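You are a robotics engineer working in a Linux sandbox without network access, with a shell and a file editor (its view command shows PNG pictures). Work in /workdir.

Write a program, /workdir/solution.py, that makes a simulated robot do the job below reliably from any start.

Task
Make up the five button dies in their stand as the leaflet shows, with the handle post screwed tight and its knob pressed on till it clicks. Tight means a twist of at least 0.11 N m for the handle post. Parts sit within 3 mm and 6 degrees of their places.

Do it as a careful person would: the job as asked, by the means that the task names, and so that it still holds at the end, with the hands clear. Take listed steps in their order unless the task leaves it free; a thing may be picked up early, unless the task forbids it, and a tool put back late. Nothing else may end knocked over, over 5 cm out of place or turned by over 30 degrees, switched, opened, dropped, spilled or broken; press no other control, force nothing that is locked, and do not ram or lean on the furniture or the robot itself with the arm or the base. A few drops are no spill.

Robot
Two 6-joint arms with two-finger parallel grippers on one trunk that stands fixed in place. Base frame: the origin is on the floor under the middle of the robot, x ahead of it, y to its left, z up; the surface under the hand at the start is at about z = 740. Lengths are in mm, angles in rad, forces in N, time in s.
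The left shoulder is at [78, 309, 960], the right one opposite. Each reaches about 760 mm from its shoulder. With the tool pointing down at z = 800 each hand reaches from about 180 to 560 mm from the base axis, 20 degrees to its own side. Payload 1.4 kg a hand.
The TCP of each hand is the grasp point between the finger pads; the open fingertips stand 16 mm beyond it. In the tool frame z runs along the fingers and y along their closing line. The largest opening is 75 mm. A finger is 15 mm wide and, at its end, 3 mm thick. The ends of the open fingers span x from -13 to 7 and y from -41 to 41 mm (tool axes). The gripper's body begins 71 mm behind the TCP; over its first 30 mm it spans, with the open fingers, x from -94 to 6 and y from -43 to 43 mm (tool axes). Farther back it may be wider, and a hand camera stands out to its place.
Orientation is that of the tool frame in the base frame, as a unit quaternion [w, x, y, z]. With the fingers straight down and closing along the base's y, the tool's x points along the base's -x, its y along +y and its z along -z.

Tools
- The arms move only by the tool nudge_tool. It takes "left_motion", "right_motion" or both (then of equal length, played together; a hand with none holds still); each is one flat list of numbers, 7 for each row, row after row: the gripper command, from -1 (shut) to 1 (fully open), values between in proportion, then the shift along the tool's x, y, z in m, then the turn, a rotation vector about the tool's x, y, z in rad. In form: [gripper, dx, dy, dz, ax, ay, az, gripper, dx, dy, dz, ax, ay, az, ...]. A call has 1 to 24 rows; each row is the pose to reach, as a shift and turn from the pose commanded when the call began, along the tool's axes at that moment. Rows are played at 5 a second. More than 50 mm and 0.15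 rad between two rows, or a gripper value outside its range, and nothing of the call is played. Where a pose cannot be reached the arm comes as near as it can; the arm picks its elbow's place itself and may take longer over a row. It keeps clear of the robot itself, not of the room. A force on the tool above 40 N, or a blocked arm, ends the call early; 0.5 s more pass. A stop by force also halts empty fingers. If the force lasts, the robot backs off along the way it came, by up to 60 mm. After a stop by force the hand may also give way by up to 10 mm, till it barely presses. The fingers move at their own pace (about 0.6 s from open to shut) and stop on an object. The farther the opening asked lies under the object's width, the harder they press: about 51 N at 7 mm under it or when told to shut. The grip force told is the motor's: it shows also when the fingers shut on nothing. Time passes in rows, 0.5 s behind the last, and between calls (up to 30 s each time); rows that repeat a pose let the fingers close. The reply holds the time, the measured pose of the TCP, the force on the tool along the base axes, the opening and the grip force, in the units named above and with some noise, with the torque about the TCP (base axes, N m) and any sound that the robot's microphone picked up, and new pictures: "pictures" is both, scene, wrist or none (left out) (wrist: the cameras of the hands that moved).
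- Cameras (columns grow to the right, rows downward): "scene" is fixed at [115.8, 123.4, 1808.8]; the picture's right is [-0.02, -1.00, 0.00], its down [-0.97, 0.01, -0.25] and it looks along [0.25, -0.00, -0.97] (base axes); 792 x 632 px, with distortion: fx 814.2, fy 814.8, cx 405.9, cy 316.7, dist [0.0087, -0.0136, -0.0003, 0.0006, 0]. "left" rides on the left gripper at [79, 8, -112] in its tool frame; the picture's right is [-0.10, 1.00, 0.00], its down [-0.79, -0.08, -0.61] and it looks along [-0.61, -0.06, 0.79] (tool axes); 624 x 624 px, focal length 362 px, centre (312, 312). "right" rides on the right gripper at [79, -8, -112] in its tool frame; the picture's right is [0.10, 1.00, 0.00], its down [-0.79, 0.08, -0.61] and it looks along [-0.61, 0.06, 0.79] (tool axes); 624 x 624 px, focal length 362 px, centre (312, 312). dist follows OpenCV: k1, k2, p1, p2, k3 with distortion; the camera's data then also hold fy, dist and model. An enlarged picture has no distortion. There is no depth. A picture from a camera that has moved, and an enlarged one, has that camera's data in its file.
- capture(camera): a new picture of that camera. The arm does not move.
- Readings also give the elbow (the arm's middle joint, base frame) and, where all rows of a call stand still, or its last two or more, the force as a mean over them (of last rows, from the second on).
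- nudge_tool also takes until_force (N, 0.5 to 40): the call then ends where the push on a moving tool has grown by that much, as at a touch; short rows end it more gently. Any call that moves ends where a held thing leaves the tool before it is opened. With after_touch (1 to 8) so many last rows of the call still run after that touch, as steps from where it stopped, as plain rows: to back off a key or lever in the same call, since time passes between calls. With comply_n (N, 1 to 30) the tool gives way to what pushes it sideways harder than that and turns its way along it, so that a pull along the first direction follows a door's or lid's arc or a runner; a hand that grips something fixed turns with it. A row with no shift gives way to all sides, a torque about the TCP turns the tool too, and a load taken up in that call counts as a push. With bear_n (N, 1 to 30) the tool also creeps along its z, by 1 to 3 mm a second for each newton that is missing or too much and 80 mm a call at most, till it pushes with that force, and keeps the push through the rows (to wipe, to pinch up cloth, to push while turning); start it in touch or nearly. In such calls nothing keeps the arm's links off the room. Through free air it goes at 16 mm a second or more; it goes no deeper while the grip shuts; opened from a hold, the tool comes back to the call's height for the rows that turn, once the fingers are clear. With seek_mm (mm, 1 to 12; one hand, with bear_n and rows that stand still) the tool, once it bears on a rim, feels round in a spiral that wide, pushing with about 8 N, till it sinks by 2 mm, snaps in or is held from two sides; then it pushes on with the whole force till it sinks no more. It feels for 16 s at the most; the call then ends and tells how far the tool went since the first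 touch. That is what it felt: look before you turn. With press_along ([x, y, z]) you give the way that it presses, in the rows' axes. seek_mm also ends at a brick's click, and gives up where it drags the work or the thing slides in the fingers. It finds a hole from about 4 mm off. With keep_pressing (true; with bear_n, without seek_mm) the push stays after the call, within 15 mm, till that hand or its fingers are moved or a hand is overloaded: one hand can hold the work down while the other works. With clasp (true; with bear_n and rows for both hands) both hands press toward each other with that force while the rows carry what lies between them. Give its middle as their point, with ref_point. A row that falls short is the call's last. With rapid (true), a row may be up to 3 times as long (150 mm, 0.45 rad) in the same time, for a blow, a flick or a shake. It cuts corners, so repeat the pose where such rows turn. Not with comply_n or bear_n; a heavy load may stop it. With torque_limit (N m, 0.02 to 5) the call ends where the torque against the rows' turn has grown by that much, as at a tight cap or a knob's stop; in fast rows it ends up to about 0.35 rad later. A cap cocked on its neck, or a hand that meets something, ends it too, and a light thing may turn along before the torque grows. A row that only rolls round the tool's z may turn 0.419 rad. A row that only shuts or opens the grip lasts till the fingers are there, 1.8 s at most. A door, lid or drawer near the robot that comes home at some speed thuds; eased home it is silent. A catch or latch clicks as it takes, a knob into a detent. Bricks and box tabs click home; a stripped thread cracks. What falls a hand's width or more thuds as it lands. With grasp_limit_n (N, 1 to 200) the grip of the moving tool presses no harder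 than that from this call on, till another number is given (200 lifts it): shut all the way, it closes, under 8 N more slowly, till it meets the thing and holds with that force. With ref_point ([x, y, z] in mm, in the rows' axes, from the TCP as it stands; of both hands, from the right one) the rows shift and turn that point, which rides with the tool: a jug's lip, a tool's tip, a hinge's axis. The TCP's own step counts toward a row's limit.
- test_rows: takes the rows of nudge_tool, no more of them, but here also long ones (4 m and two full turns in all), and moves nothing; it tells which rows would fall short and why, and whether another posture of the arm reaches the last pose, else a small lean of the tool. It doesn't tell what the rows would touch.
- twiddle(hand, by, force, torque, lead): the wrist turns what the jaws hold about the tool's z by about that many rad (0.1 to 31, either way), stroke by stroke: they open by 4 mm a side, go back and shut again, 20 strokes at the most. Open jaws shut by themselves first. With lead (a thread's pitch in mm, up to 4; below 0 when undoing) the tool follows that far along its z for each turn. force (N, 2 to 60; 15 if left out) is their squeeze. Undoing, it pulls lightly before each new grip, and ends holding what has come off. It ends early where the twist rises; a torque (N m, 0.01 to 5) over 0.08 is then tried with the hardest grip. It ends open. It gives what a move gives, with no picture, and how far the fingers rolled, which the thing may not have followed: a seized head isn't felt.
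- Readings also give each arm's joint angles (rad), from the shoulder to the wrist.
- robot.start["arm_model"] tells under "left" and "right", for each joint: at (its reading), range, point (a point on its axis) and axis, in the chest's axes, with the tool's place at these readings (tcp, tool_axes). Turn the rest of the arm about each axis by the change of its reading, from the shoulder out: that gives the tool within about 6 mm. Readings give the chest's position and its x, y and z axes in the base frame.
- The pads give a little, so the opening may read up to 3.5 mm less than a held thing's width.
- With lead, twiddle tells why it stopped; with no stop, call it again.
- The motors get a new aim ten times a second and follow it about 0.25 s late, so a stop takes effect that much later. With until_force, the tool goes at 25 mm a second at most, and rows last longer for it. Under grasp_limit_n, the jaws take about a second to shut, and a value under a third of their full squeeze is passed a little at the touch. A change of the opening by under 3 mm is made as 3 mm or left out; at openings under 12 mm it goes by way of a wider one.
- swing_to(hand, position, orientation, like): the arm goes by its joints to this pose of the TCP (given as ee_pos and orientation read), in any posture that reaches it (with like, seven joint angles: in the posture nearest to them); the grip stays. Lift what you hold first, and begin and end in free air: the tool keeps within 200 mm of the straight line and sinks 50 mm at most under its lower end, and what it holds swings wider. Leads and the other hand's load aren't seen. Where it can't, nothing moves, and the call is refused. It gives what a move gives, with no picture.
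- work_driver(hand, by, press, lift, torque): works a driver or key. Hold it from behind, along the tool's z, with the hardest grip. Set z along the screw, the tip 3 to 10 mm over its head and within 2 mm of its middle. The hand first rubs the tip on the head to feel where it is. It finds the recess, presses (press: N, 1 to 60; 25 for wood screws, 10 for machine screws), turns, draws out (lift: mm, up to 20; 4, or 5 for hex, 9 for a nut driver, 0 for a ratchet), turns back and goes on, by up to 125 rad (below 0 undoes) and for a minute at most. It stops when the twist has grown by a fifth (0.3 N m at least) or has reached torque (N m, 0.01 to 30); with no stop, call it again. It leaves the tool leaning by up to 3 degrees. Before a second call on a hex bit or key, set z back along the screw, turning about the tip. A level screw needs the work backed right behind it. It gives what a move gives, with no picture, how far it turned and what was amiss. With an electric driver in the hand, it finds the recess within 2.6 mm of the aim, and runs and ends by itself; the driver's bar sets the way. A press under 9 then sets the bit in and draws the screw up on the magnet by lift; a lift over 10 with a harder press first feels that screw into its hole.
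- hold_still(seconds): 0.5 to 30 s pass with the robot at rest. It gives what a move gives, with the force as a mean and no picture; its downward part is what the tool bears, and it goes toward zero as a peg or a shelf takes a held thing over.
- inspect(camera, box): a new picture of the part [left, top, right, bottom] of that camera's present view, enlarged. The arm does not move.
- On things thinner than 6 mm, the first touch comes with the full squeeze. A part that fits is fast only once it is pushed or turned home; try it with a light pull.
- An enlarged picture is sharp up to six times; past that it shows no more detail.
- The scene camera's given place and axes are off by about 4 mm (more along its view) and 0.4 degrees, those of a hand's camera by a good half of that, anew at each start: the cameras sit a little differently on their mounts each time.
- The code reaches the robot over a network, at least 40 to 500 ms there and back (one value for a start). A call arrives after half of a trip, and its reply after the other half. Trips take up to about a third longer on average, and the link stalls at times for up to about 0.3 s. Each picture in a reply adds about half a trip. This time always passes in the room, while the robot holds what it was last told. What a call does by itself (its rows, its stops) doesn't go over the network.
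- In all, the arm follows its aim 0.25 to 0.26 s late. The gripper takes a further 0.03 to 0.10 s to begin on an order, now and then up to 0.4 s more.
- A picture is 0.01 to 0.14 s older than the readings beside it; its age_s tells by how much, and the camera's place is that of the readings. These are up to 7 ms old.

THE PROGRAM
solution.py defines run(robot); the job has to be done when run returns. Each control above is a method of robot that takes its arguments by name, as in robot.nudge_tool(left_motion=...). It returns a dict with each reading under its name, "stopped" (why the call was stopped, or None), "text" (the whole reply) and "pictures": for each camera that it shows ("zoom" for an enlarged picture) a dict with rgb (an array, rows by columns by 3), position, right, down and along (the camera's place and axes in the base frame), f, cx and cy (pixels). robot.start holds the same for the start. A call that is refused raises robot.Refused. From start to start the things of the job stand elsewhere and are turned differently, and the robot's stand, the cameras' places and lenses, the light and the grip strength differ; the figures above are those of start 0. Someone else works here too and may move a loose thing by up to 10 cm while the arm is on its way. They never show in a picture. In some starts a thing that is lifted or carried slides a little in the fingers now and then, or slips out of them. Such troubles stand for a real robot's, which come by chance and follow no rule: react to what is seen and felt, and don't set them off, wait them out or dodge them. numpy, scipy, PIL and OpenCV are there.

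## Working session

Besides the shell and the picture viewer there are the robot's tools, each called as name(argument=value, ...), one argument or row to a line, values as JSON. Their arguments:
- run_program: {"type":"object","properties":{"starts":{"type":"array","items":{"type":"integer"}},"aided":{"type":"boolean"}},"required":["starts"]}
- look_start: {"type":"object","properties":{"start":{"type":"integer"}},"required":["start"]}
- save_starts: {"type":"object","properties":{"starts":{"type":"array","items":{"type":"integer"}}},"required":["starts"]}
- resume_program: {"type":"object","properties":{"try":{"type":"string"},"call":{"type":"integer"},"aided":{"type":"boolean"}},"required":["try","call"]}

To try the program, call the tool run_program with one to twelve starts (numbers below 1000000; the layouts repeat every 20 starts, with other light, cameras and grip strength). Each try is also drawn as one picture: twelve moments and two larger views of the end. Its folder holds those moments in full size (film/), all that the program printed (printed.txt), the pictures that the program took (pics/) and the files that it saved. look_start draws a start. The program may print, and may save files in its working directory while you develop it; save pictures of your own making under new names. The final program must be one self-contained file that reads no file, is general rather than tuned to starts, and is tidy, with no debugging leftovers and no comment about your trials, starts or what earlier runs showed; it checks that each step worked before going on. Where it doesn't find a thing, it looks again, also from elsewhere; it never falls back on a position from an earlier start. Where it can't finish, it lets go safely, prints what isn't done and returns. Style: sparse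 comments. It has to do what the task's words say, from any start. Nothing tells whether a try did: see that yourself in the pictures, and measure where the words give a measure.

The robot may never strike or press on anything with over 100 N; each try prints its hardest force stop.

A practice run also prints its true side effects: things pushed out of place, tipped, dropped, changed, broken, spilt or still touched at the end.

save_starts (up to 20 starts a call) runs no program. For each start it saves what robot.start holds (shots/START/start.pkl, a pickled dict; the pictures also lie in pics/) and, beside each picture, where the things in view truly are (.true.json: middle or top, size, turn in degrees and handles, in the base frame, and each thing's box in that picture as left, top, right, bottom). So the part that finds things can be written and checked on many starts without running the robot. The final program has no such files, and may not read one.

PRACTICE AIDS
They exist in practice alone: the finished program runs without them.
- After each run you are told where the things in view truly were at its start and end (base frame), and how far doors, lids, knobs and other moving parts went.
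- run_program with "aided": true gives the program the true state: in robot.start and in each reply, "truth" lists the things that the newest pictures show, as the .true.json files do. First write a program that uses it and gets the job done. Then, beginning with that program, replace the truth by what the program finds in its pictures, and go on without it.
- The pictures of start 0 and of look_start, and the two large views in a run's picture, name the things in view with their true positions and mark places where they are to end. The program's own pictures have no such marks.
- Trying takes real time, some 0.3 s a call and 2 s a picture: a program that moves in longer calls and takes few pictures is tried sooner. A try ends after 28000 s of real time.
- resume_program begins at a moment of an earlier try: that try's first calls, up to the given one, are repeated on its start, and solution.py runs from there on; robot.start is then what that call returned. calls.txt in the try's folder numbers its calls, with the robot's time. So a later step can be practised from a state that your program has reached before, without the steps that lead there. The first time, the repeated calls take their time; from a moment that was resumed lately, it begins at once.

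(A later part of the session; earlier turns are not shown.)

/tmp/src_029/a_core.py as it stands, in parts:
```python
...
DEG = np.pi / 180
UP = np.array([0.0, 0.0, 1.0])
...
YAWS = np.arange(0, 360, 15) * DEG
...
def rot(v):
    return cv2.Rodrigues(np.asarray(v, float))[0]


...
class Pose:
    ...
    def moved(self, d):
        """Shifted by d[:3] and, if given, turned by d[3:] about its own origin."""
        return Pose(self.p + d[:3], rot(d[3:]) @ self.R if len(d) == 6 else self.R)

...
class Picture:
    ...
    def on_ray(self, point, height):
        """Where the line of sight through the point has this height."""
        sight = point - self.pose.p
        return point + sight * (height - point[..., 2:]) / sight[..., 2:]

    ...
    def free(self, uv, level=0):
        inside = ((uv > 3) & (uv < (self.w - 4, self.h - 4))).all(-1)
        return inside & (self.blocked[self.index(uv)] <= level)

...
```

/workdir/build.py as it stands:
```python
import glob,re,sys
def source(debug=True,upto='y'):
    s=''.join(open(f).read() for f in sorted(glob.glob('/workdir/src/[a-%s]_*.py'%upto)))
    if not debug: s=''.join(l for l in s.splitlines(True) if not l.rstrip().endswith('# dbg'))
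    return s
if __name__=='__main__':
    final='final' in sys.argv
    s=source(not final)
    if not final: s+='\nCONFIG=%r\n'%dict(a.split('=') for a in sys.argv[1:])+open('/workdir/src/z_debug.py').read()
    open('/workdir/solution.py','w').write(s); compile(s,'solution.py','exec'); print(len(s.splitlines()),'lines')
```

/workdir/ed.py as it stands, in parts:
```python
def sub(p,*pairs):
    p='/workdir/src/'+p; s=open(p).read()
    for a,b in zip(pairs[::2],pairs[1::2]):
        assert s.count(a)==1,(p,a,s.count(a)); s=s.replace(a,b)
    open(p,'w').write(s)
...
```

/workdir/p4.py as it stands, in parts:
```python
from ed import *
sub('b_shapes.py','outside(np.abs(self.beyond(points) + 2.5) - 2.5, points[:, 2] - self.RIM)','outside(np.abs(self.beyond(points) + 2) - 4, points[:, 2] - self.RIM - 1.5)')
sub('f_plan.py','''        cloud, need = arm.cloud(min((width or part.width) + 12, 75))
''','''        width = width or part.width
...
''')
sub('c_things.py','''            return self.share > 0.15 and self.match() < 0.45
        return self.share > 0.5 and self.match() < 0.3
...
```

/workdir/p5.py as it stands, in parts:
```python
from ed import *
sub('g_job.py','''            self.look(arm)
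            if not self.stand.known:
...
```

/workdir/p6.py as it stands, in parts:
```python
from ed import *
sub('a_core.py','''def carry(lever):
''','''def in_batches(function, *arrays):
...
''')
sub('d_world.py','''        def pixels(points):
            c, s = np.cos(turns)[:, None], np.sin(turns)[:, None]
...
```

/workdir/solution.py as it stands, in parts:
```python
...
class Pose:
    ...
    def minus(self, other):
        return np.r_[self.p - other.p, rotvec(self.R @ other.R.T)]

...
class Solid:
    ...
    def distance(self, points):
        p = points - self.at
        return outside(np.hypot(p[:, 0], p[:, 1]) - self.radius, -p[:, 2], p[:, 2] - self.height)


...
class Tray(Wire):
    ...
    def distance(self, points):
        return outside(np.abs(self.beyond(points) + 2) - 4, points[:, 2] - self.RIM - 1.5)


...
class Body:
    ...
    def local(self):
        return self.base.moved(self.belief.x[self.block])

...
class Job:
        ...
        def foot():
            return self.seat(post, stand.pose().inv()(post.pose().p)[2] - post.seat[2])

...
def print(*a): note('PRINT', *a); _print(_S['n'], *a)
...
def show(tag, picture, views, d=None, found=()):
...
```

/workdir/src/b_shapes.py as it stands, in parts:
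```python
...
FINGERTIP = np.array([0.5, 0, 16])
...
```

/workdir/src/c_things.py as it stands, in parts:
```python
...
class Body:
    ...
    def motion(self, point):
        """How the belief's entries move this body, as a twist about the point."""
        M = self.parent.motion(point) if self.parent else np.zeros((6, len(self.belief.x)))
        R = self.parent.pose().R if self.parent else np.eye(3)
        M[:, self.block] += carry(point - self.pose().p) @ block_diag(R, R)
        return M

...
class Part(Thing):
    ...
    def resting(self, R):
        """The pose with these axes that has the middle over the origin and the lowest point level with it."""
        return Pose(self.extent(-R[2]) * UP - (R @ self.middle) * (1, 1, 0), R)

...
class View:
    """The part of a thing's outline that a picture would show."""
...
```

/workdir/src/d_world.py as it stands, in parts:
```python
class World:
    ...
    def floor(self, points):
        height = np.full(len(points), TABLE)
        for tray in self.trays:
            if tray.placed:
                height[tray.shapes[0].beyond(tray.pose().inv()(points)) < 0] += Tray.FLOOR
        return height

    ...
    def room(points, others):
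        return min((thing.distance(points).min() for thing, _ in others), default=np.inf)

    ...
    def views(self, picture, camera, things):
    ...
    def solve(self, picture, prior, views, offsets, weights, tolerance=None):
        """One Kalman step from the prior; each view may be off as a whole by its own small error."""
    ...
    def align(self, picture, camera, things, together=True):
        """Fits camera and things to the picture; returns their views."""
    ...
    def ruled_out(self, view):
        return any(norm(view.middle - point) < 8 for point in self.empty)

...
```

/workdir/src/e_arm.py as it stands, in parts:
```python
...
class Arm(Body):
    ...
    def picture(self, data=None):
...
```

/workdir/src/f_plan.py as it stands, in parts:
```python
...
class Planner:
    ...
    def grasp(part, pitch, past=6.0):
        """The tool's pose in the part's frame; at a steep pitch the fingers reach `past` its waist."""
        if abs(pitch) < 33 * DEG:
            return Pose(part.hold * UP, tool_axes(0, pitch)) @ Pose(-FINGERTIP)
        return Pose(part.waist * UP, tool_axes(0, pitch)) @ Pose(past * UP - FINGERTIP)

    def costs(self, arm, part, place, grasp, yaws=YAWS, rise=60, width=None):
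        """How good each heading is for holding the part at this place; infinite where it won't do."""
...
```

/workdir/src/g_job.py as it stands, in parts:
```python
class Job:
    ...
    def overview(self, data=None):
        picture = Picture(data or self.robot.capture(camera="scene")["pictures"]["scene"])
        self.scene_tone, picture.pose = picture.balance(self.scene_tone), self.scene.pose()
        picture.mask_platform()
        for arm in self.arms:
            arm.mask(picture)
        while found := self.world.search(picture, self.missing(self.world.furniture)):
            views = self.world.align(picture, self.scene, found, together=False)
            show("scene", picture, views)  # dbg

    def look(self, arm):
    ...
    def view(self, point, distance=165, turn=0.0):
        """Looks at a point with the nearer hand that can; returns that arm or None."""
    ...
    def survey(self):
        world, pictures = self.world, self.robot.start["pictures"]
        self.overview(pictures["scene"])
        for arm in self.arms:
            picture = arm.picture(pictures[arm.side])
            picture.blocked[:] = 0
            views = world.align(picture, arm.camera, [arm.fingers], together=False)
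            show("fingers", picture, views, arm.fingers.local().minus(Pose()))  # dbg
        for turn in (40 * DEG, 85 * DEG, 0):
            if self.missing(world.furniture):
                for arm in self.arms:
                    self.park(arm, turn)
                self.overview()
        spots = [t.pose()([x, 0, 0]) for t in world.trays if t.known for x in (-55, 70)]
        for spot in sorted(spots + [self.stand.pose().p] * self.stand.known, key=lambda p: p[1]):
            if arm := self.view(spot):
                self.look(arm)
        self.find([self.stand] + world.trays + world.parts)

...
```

```bash
cd /workdir && python3 build.py final && sed -n 40,345p solution.py
```

```text
1938 lines

class Mishap(Exception):
    """A step went wrong and can be tried anew."""


class Unfinished(Exception):
    """The job cannot go on."""


def rot(v):
    return cv2.Rodrigues(np.asarray(v, float))[0]


def rotvec(R):
    return Rotation.from_matrix(R).as_rotvec()


def norm(v):
    return np.linalg.norm(v, axis=-1)


def unit(v):
    return v / (norm(v)[..., None] + 1e-12)


def wrap(a):
    return (a + np.pi) % (2 * np.pi) - np.pi


def polar(r, a, z=0.0):
    return np.stack(np.broadcast_arrays(r * np.cos(a), r * np.sin(a), z), -1).astype(float)


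def ring(r, z, count=8):
    return polar(r, np.arange(count) * 2 * np.pi / count, z)


def grid(*axes):
    return np.stack(np.meshgrid(*axes, indexing="ij"), -1).reshape(-1, len(axes)).astype(float)


def span(reach, step):
    return np.arange(-int(reach / step), int(reach / step) + 1) * step


def in_batches(function, *arrays):
    """Applies the function to a thousand rows at a time, to save memory."""
    return np.concatenate([function(*(a[i:i + 1000] for a in arrays)) for i in range(0, len(arrays[0]) or 1, 1000)])


def carry(lever):
    """Takes a twist about one point to the same twist about a point `lever` away."""
    T = np.eye(6)
    T[:3, 3:] = np.cross(np.eye(3), lever).T
    return T


def outside(*excesses):
    """Signed distance from a box, given how far each coordinate lies beyond it."""
    e = np.stack(np.broadcast_arrays(*excesses))
    return np.sqrt((np.maximum(e, 0) ** 2).sum(0)) + np.minimum(e.max(0), 0)


class Pose:
    def __init__(self, p=(0, 0, 0), R=None):
        self.p = np.array(p, float)
        self.R = np.eye(3) if R is None else np.array(R, float)

    def __matmul__(self, other):
        return Pose(self.p + self.R @ other.p, self.R @ other.R)

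    def __call__(self, points):
        return np.asarray(points, float) @ self.R.T + self.p

    def inv(self):
        return Pose(-self.R.T @ self.p, self.R.T)

    def moved(self, d):
        """Shifted by d[:3] and, if given, turned by d[3:] about its own origin."""
        return Pose(self.p + d[:3], rot(d[3:]) @ self.R if len(d) == 6 else self.R)

    def raised(self, height):
        return self.moved(height * UP)

    def minus(self, other):
        return np.r_[self.p - other.p, rotvec(self.R @ other.R.T)]

    def tilt(self):
        return np.arccos(np.clip(self.R[2, 2], -1, 1))

    def facing(self, axis):
        """Turned so that z lies along the axis and y is level."""
        return Pose(self.p, rot(np.arctan2(axis[1], axis[0]) * UP) @ rot([0, np.arctan2(norm(axis[:2]), axis[2]), 0]))


class Picture:
    """An image with its lens; `pose` has the camera's right, down and along as axes."""

    def __init__(self, data):
        self.rgb = np.asarray(data["rgb"], np.float32)
        self.h, self.w = self.rgb.shape[:2]
        self.f = float(data["f"])
        self.focal = np.array([self.f, data.get("fy") or self.f])
        self.centre = np.array([data["cx"], data["cy"]]) - 0.5
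        self.dist = data.get("dist")
        axes = np.c_[data["right"], data["down"], data["along"]]
        self.pose = Pose(data["position"], Rotation.from_matrix(axes).as_matrix())
        self.blocked = np.zeros((self.h, self.w), np.uint8)
        logs = np.log(cv2.GaussianBlur(self.rgb, (0, 0), 0.8) + 12)
        self.tones = np.dstack([logs[..., 0] - logs[..., 1], logs[..., 2] - logs[..., 1], logs.mean(2)])
        self.cache = {}

    def balance(self, reference):
        """Refers the colours to the table top, measured anew where enough of it shows."""
        a, b, light = self.tones[::4, ::4].reshape(-1, 3).T
        green = (a < -0.07) & (a + b < -0.18) & (b > -0.32) & (light > 4.2)
        if green.mean() > 0.06:
            reference = np.median([a[green], b[green], light[green]], 1)
        self.tones -= np.float32(reference)
        return reference

    def mask_platform(self):
        if self.pose.p[2] > PLATFORM[2] + 20:
            a, b, c = np.cross(PLATFORM + (4, 0, 0) - self.pose.p, (0, 1, 0)) @ self.pose.R
            u, v = np.arange(self.w) - self.centre[0], np.arange(self.h) - self.centre[1]
            self.blocked[a * u + b * v[:, None] + c * self.f < 0] = 2

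    def project(self, points):
        q = (points - self.pose.p) @ self.pose.R
        xy = q[..., :2] / np.maximum(q[..., 2:], 1.0)
        if self.dist is not None:
            k1, k2, p1, p2 = self.dist[:4]
            x, y = xy[..., 0], xy[..., 1]
            r2 = np.minimum(x * x + y * y, 1.0)
            k = 1 + r2 * (k1 + k2 * r2)
            xy = np.stack([x * k + 2 * p1 * x * y + p2 * (r2 + 2 * x * x),
                           y * k + 2 * p2 * x * y + p1 * (r2 + 2 * y * y)], -1)
        return xy * self.focal + self.centre

    def on_ray(self, point, height):
        """Where the line of sight through the point has this height."""
        sight = point - self.pose.p
        return point + sight * (height - point[..., 2:]) / sight[..., 2:]

    def floor_plan(self, height):
        """For each pixel, the point at this height that it shows."""
        rays = (grid(np.arange(self.h), np.arange(self.w), [1])[:, [1, 0, 2]] - (*self.centre, 0)) / (*self.focal, 1)
        return self.on_ray(self.pose(rays), height)

    def scale(self, point):
        """Pixels per millimetre at this point."""
        return self.f / max((point - self.pose.p) @ self.pose.R[:, 2], 80.0)

    def slope(self, points, normals, about):
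        """Pixels moved along each image normal for a twist of the points about `about`."""
        q = (points - self.pose.p) @ self.pose.R
        along = -(normals * q[:, :2]).sum(1) / q[:, 2]
        G = (np.c_[normals, along] * (self.f / q[:, 2:])) @ self.pose.R.T
        return np.c_[G, np.cross(points - about, G)]

    def index(self, uv):
        return (np.clip(uv[..., 1] + 0.5, 0, self.h - 1).astype(int),
                np.clip(uv[..., 0] + 0.5, 0, self.w - 1).astype(int))

    def free(self, uv, level=0):
        inside = ((uv > 3) & (uv < (self.w - 4, self.h - 4))).all(-1)
        return inside & (self.blocked[self.index(uv)] <= level)

    def colour(self, uv, name):
        if name not in self.cache:
            low, high = np.float32(COLOURS[name])
            excess = np.maximum(np.maximum(low - self.tones, self.tones - high), 0) / np.float32((0.05, 0.05, 0.2))
            self.cache[name] = np.exp(-(excess ** 2).sum(2))
        return self.cache[name][self.index(uv)]

    def gradients(self, blur, by_hue=False):
        """Colour gradients as the relative height of a step edge."""
        if (blur, by_hue) not in self.cache:
            smooth = cv2.GaussianBlur(self.rgb, (0, 0), blur)
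            grey = smooth.mean(2, keepdims=True)
            mixed = 0.1 * grey + 2.5 * (smooth - grey) if by_hue else 0.58 * grey + 1.5 * (smooth - grey)
            scale = float(np.hypot(blur, 1.0)) * 2.5 / 8 / (cv2.GaussianBlur(grey, (0, 0), 2 * blur + 1)[..., None] + 35)
            self.cache[blur, by_hue] = [cv2.Sobel(mixed, cv2.CV_32F, dx, 1 - dx) * scale for dx in (1, 0)]
        return self.cache[blur, by_hue]

    def edges(self, uv, normals, reach, by_hue=False):
        """For each point: offset along its normal to the likeliest edge within reach, and its quality."""
        blur = 1.4 if by_hue or reach > 4.5 else 0.8
        t = span(reach + 1.2 * blur, 0.6 * blur)
        probes = np.float32(uv[:, None] + t[None, :, None] * normals[:, None])
        gx, gy = (cv2.remap(g, probes, None, cv2.INTER_LINEAR, borderMode=cv2.BORDER_REPLICATE)
                  for g in self.gradients(blur, by_hue))
        nx, ny = normals[:, :1, None], normals[:, 1:, None]
        across = norm(gx * nx + gy * ny)
        aligned = np.maximum(across - 1.5 * norm(gy * nx - gx * ny), 0)[:, 1:-1]
        a, b, c = across[:, :-2], across[:, 1:-1], across[:, 2:]
        quality = aligned ** 2 / (aligned ** 2 + 0.07 ** 2) * ((b > a) & (b >= c))
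        offset = t[1:-1] + 0.6 * blur * np.clip(0.5 * (a - c) / np.minimum(a - 2 * b + c, -1e-9), -1, 1)
        best = np.argmax(quality * b ** 0.3 * np.exp(-(offset / reach) ** 2), 1)
        rows = np.arange(len(uv))
        return offset[rows, best], quality[rows, best]

    def evidence(self, uv, normals, spread):
        """How well an edge of this direction shows within about `spread` pixels."""
        if ("evidence", spread) not in self.cache:
            gx, gy = self.gradients(0.8 if spread < 5 else 1.4)
            xx, yy, xy = (gx * gx).sum(2), (gy * gy).sum(2), (gx * gy).sum(2)
            angle, power = np.arctan2(2 * xy, xx - yy), np.hypot(xx - yy, 2 * xy)
            disc = cv2.getStructuringElement(cv2.MORPH_ELLIPSE, (spread, spread))
            maps = [power / (power + 0.1 ** 2) * np.maximum(np.cos(angle - k * np.pi / 4), 0) ** 3 for k in range(8)]
            self.cache["evidence", spread] = np.stack(
                [cv2.GaussianBlur(cv2.dilate(np.float32(m), disc), (0, 0), 0.3 + 0.35 * spread) for m in maps])
        k = np.rint(np.arctan2(normals[..., 1], normals[..., 0]) * 8 / np.pi).astype(int) % 8
        return self.cache["evidence", spread][(k,) + self.index(uv)]


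class Solid:
    """A turned solid. Rows of the profile: radius, height, and whether that circle shows as a line."""

    def __init__(self, profile, bore=0.0, at=(0, 0, 0)):
        self.profile = np.array(profile, float)
        self.at = np.array(at, float)
        r, z = self.profile[:, 0], self.profile[:, 1]
        self.radius, self.height = r.max(), z.max()
        self.faces = unit(np.c_[np.diff(z), -np.diff(r)])
        self.tubes = np.array([(bore, min(r[i], r[i + 1]), z[i], z[i + 1])
                               for i in range(len(r) - 1) if z[i + 1] > z[i] + 0.3])

    def lines(self, eye, spacing):
        """Points and tangents of the outline and creases as seen from `eye`."""
        eye = eye - self.at
        rho, phi = np.hypot(eye[0], eye[1]) + 1e-6, np.arctan2(eye[1], eye[0])
        r, z, marked = self.profile.T
        count = np.where(r > 0, np.clip(2 * np.pi * r / spacing, 16, 120), 0).astype(int)
        i = np.repeat(np.arange(len(r)), count)
        a = (np.arange(len(i)) - np.repeat(np.cumsum(count) - count, count)) * 2 * np.pi / count[i]
        toward = np.c_[rho * np.cos(a - phi) - r[i], eye[2] - z[i]]
        below = (self.faces[np.maximum(i - 1, 0)] * toward).sum(1) > 0
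        above = (self.faces[np.minimum(i, len(r) - 2)] * toward).sum(1) > 0
        keep = (below != above) | (below & (marked[i] > 0))
        points, tangents = [polar(r[i], a, z[i])[keep]], [polar(1.0, a + np.pi / 2)[keep]]
        for k, (nr, nz) in enumerate(self.faces):
            c = (r[k] - nz * (eye[2] - z[k]) / nr) / rho if nr > 0.05 else 2.0
            if abs(c) < 1:
                n = int(np.hypot(r[k + 1] - r[k], z[k + 1] - z[k]) * rho / norm(eye) / spacing + 0.5)
                for side in (1, -1) if n else ():
                    ends = polar(r[k:k + 2], phi + side * np.arccos(c), z[k:k + 2])
                    points.append(ends[0] + np.outer((np.arange(n) + 0.5) / n, ends[1] - ends[0]))
                    tangents.append(np.tile(unit(ends[1] - ends[0]), (n, 1)))
        return np.concatenate(points) + self.at, np.concatenate(tangents)

    def skin(self, spacing):
        """Points all over the surface, and the normals there."""
        points, normals = [], []
        for a, b, face in zip(self.profile[:, :2], self.profile[1:, :2], self.faces):
            count = int(norm(b - a) / spacing + 0.7)
            points += [ring(*a + (b - a) * (i + 0.5) / count, 12) for i in range(count)]
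            normals += [ring(*face, 12)] * count
        return np.concatenate(points), np.concatenate(normals)

    def hides(self, points, eye, grow):
        p = points - self.at
        d = eye - points
        d[:, 2] = np.where(np.abs(d[:, 2]) < 1e-6, 1e-6, d[:, 2])
        inner, outer, z0, z1 = self.tubes.T
        ta = np.clip((z0 - grow - p[:, 2:]) / d[:, 2:], 0, 1)
        tb = np.clip((z1 + grow - p[:, 2:]) / d[:, 2:], 0, 1)
        t0, t1 = np.minimum(ta, tb), np.maximum(ta, tb)
        A, B, C = ((u[:, :2] * v[:, :2]).sum(1)[:, None] for u, v in ((d, d), (d, p), (p, p)))
        nearest = np.clip(-B / (A + 1e-9), t0, t1)
        near, first, last = (A * t * t + 2 * B * t + C for t in (nearest, t0, t1))
        past_bore = (np.maximum(first, last) > (inner - grow) ** 2) | (inner == 0)
        return ((t1 > t0) & (near < (outer + grow) ** 2) & past_bore).any(1)

    def distance(self, points):
        p = points - self.at
        return outside(np.hypot(p[:, 0], p[:, 1]) - self.radius, -p[:, 2], p[:, 2] - self.height)


class Wire:
    """Straight edges along a path."""

    def __init__(self, path):
        self.path = np.array(path, float)

    def lines(self, eye, spacing):
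        a, b = self.path[:-1], self.path[1:]
        count = np.clip(norm(b - a) / spacing, 1, 30).astype(int)
        i = np.repeat(np.arange(len(a)), count)
        t = np.concatenate([(np.arange(n) + 0.5) / n for n in count])
        return a[i] + t[:, None] * (b - a)[i], unit(b - a)[i]

    def hides(self, points, eye, grow):
        return np.zeros(len(points), bool)


class Tray(Wire):
    HALF, RIM, FLOOR = np.array([151.2, 126.2]), 11.4, 4.0

    def __init__(self):
        a, b = self.HALF
        super().__init__([(x, y, self.RIM) for x, y in ((a, -b), (a, b), (-a, b), (-a, -b), (a, -b))])

    def lines(self, eye, spacing):
        """The rim's outer edge, without the round corners and the sides whose outer wall shows."""
        points, tangents = super().lines(eye, spacing)
```

```bash
cd /workdir && (python3 -m pyflakes solution.py 2>&1 | head); grep -n -i -E "dbg|CONFIG|note\(|show\(|open\(|pickle|truth|checkpoint|start [0-9]|trial|earlier|run [0-9]" solution.py; awk 'length>125{print FILENAME": "FNR": "length}' solution.py | wc -l; awk 'length>130{print FNR": "length": "$0}' solution.py; python3 - <<'E'
import ast,re,collections
s=open('/workdir/solution.py').read(); t=ast.parse(s)
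words=collections.Counter(re.findall(r'[A-Za-z_]\w*',s))
names=set()
for n in ast.walk(t):
    if isinstance(n,(ast.FunctionDef,ast.ClassDef)): names.add(n.name)
    if isinstance(n,ast.Name) and isinstance(n.ctx,ast.Store): names.add(n.id)
    if isinstance(n,ast.Attribute) and isinstance(n.ctx,ast.Store): names.add(n.attr)
    if isinstance(n,ast.alias): names.add(n.asname or n.name)
print('used once:',[n for n in names if words[n]==1])
for f in ast.walk(t):
    if isinstance(f,ast.FunctionDef):
        st={n.id for n in ast.walk(f) if isinstance(n,ast.Name) and isinstance(n.ctx,ast.Store)}|{a.arg for a in f.args.args}
        ld={n.id for n in ast.walk(f) if isinstance(n,ast.Name) and isinstance(n.ctx,ast.Load)}
        u=st-ld-{'_','self'}
        if u: print(f.name,f.lineno,u)
E
```

```text
python3.13: No module named pyflakes
2
888: 139:             taken = self.ruled_out(view) or any(t.distance(view.middle[None])[0] < part.shape.radius - 5 for t in found if t in self.parts)
used once: ['__call__', '__matmul__']
lines 325 {'eye'}
hides 332 {'eye', 'grow'}
overview 1457 {'views'}
survey 1582 {'views'}
```

```bash
cd /workdir && python3 - <<'E'
from ed import *
sub('g_job.py','''            views = self.world.align(picture, self.scene, found, together=False)
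            show("scene", picture, views)  # dbg
''','''            self.world.align(picture, self.scene, found, together=False)
            show("scene", picture, self.world.views(picture, self.scene, found))  # dbg
''','''            views = world.align(picture, arm.camera, [arm.fingers], together=False)
            show("fingers", picture, views, arm.fingers.local().minus(Pose()))  # dbg
''','''            world.align(picture, arm.camera, [arm.fingers], together=False)
            show("fingers", picture, world.views(picture, arm.camera, [arm.fingers]), arm.fingers.local().minus(Pose()))  # dbg
''')
sub('d_world.py','''            taken = self.ruled_out(view) or any(t.distance(view.middle[None])[0] < part.shape.radius - 5 for t in found if t in self.parts)
            if view.score > self.FOUND + 0.1 * (part.kind not in ("anvil", "knob")) and part not in found and not taken:
''','''            least = self.FOUND + 0.1 * (part.kind not in ("anvil", "knob"))
            taken = any(t.distance(view.middle[None])[0] < part.shape.radius - 5 for t in found if t in self.parts)
            if view.score > least and not (part in found or taken or self.ruled_out(view)):
''')
E
python3 build.py final; awk 'length>120{print FNR": "length": "$0}' solution.py
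```

```text
1939 lines
221: 121:             scale = float(np.hypot(blur, 1.0)) * 2.5 / 8 / (cv2.GaussianBlur(grey, (0, 0), 2 * blur + 1)[..., None] + 35)
390: 124: KNOB = Solid([(0, 0, 0), (13, 0, 0), (19, 6, 0), (20, 12.5, 0), (19.5, 18, 0), (15.3, 25.5, 0), (6.6, 29.7, 0), (0, 30, 0)])
555: 121:         return [self.resting(rot(turn * UP) @ rot([0, tilt, 0])) for tilt in tilts if self.kind != "sleeve" or tilt < 1.6
654: 121:         return np.minimum(1, 0.3 + np.min(shares, 0) + 0.2 * np.mean(shares, 0)) if shares else np.full(len(shifts), 0.3)
774: 123:                 turn = np.sqrt(along @ camera.motion(picture.pose.p)[3:] @ P @ camera.motion(picture.pose.p)[3:].T @ along)
801: 122:             pose = pose.moved(freedom * np.linalg.solve(A.T @ (A * weight[:, None]) + np.eye(6), A.T @ (weight * offset)))
882: 125:             if abs(self.floor(foot)[0] - foot[0, 2]) > 2.5 or (self.stand.known and self.stand.distance(foot + 10 * UP) < 0):
944: 123:             view = View(picture, part, attitude.moved(picture.on_ray(seed, height) - attitude(part.middle)), (), 7.0, True)
984: 125:             shelves = [z for z in self.SHELVES if self.room(picture.on_ray(seed, z + 10)[None], on_stand) < part.radius + 10]
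1128: 127:             step = (J.transpose(0, 2, 1) @ np.linalg.solve(J @ J.transpose(0, 2, 1) + 30 * np.eye(6), miss[..., None]))[..., 0]
1292: 121:         longest = max(np.split(np.arange(len(yaws)), np.flatnonzero(np.diff(free)) + 1), key=lambda run: free[run].sum())
1359: 122:             grasps += [Pose(part.middle, rot([s * np.pi / 2, 0, 0])) @ Pose((past - 1) * UP - FINGERTIP) for s in (1, -1)]
1376: 121:             upturns = [lying @ self.grasp(part, 50 * DEG), lying @ Pose(R=rot(np.pi * UP)) @ self.grasp(part, -45 * DEG)]
1382: 121:                     total += np.min([self.costs(step.arm, part, spot, g) for g in upturns] + [np.full(len(YAWS), 25)], 0)
```

```bash
cd /workdir && python3 - <<'E'
from ed import *
sub('a_core.py','''            scale = float(np.hypot(blur, 1.0)) * 2.5 / 8 / (cv2.GaussianBlur(grey, (0, 0), 2 * blur + 1)[..., None] + 35)
''','''            level = cv2.GaussianBlur(grey, (0, 0), 2 * blur + 1)[..., None] + 35
            scale = float(np.hypot(blur, 1.0)) * 2.5 / 8 / level
''')
sub('b_shapes.py','''(15.3, 25.5, 0), (6.6, 29.7, 0), (0, 30, 0)])''','''(15.3, 25.5, 0), (6.6, 29.7, 0),
              (0, 30, 0)])''')
sub('c_things.py','''        return [self.resting(rot(turn * UP) @ rot([0, tilt, 0])) for tilt in tilts if self.kind != "sleeve" or tilt < 1.6
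''','''        return [self.resting(rot(turn * UP) @ rot([0, tilt, 0]))
                for tilt in tilts if self.kind != "sleeve" or tilt < 1.6
''','''        return np.minimum(1, 0.3 + np.min(shares, 0) + 0.2 * np.mean(shares, 0)) if shares else np.full(len(shifts), 0.3)
''','''        shares = shares or [np.zeros(len(shifts))]
        return np.minimum(1, 0.3 + np.min(shares, 0) + 0.2 * np.mean(shares, 0))
''')
sub('d_world.py','''                turn = np.sqrt(along @ camera.motion(picture.pose.p)[3:] @ P @ camera.motion(picture.pose.p)[3:].T @ along)
''','''                roll = along @ camera.motion(picture.pose.p)[3:]
                turn = np.sqrt(roll @ P @ roll)
''','''            pose = pose.moved(freedom * np.linalg.solve(A.T @ (A * weight[:, None]) + np.eye(6), A.T @ (weight * offset)))
''','''            step = np.linalg.solve(A.T @ (A * weight[:, None]) + np.eye(6), A.T @ (weight * offset))
            pose = pose.moved(freedom * step)
''','''            if abs(self.floor(foot)[0] - foot[0, 2]) > 2.5 or (self.stand.known and self.stand.distance(foot + 10 * UP) < 0):
''','''            in_stand = self.stand.known and self.stand.distance(foot + 10 * UP) < 0
            if in_stand or abs(self.floor(foot)[0] - foot[0, 2]) > 2.5:
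''','''            view = View(picture, part, attitude.moved(picture.on_ray(seed, height) - attitude(part.middle)), (), 7.0, True)
''','''            pose = attitude.moved(picture.on_ray(seed, height) - attitude(part.middle))
            view = View(picture, part, pose, (), 7.0, True)
''','''            shelves = [z for z in self.SHELVES if self.room(picture.on_ray(seed, z + 10)[None], on_stand) < part.radius + 10]
''','''            shelves = [z for z in self.SHELVES
                       if self.room(picture.on_ray(seed, z + 10)[None], on_stand) < part.radius + 10]
''')
sub('e_arm.py','''            step = (J.transpose(0, 2, 1) @ np.linalg.solve(J @ J.transpose(0, 2, 1) + 30 * np.eye(6), miss[..., None]))[..., 0]
''','''            Jt = J.transpose(0, 2, 1)
            step = (Jt @ np.linalg.solve(J @ Jt + 30 * np.eye(6), miss[..., None]))[..., 0]
''')
sub('f_plan.py','''        longest = max(np.split(np.arange(len(yaws)), np.flatnonzero(np.diff(free)) + 1), key=lambda run: free[run].sum())
''','''        stretches = np.split(np.arange(len(yaws)), np.flatnonzero(np.diff(free)) + 1)
        longest = max(stretches, key=lambda stretch: free[stretch].sum())
''','''            grasps += [Pose(part.middle, rot([s * np.pi / 2, 0, 0])) @ Pose((past - 1) * UP - FINGERTIP) for s in (1, -1)]
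''','''            grasps += [Pose(part.middle, rot([side * np.pi / 2, 0, 0])) @ Pose((past - 1) * UP - FINGERTIP)
                       for side in (1, -1)]
''','''            upturns = [lying @ self.grasp(part, 50 * DEG), lying @ Pose(R=rot(np.pi * UP)) @ self.grasp(part, -45 * DEG)]
''','''            upturns = [lying @ self.grasp(part, 50 * DEG),
                       lying @ Pose(R=rot(np.pi * UP)) @ self.grasp(part, -45 * DEG)]
''','''                    total += np.min([self.costs(step.arm, part, spot, g) for g in upturns] + [np.full(len(YAWS), 25)], 0)
''','''                    total += np.minimum(np.min([self.costs(step.arm, part, spot, g) for g in upturns], 0), 25)
''')
E
python3 build.py && python3 t7.py "[0,45]" && timeout 500 python3 t5.py "range(0,1)" 2>&1 | tail -5 | cut -c1-200; python3 build.py final; awk 'length>120' solution.py | wc -l; python3 -c "import ast;ast.parse(open('/workdir/solution.py').read())"; md5sum solution.py; cp solution.py /tmp/final_032.py; tail -30 solution.py
```

```text
2064 lines
0 [ 12  12 181] 3s  stand m0.81 s1.0 e6 r84| leaflet m0.73 s0.7 rel [173. -84.] yaw -4 | tray m0.85 s0.8 e6 r19| tray m0.91 s0.6 e5 r69| MISSING []
45 [ -7 100 114] 4s  stand m0.66 s0.9 e6 r72| leaflet m0.39 s1.0 rel [165. -49.] yaw 2 | tray m0.84 s0.9 e5 r45| MISSING ['tray']
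0 [375. 142.] sim 908 cpu 30 post:r10*(4) stroke 3.6 a1:r20(5) s0:l20(4) p1:r10*(4) p4:r10*(4) knob:r10*(4)
1952 lines
0
d31dcd2341e3ba9d8c1cd9f5dfe32467  solution.py
                self.done.remove(part)
                part.lose()

    def assemble(self):
        for part in self.world.parts:
            if part not in self.done:
                self.fit(part)
                self.done.append(part)

    def work(self):
        self.survey()
        self.assemble()
        self.review()
        self.assemble()

    def withdraw(self):
        self.attempt(self.free_hands)
        for arm in self.arms:
            self.park(arm)


def run(robot):
    job = Job(robot)
    try:
        job.attempt(job.work)
    except Unfinished as reason:
        print(reason)
    job.withdraw()
    left = [part.name for part in job.world.parts if part not in job.done]
    print("Not done: " + ", ".join(left) if left else "The dies are made up.")
```

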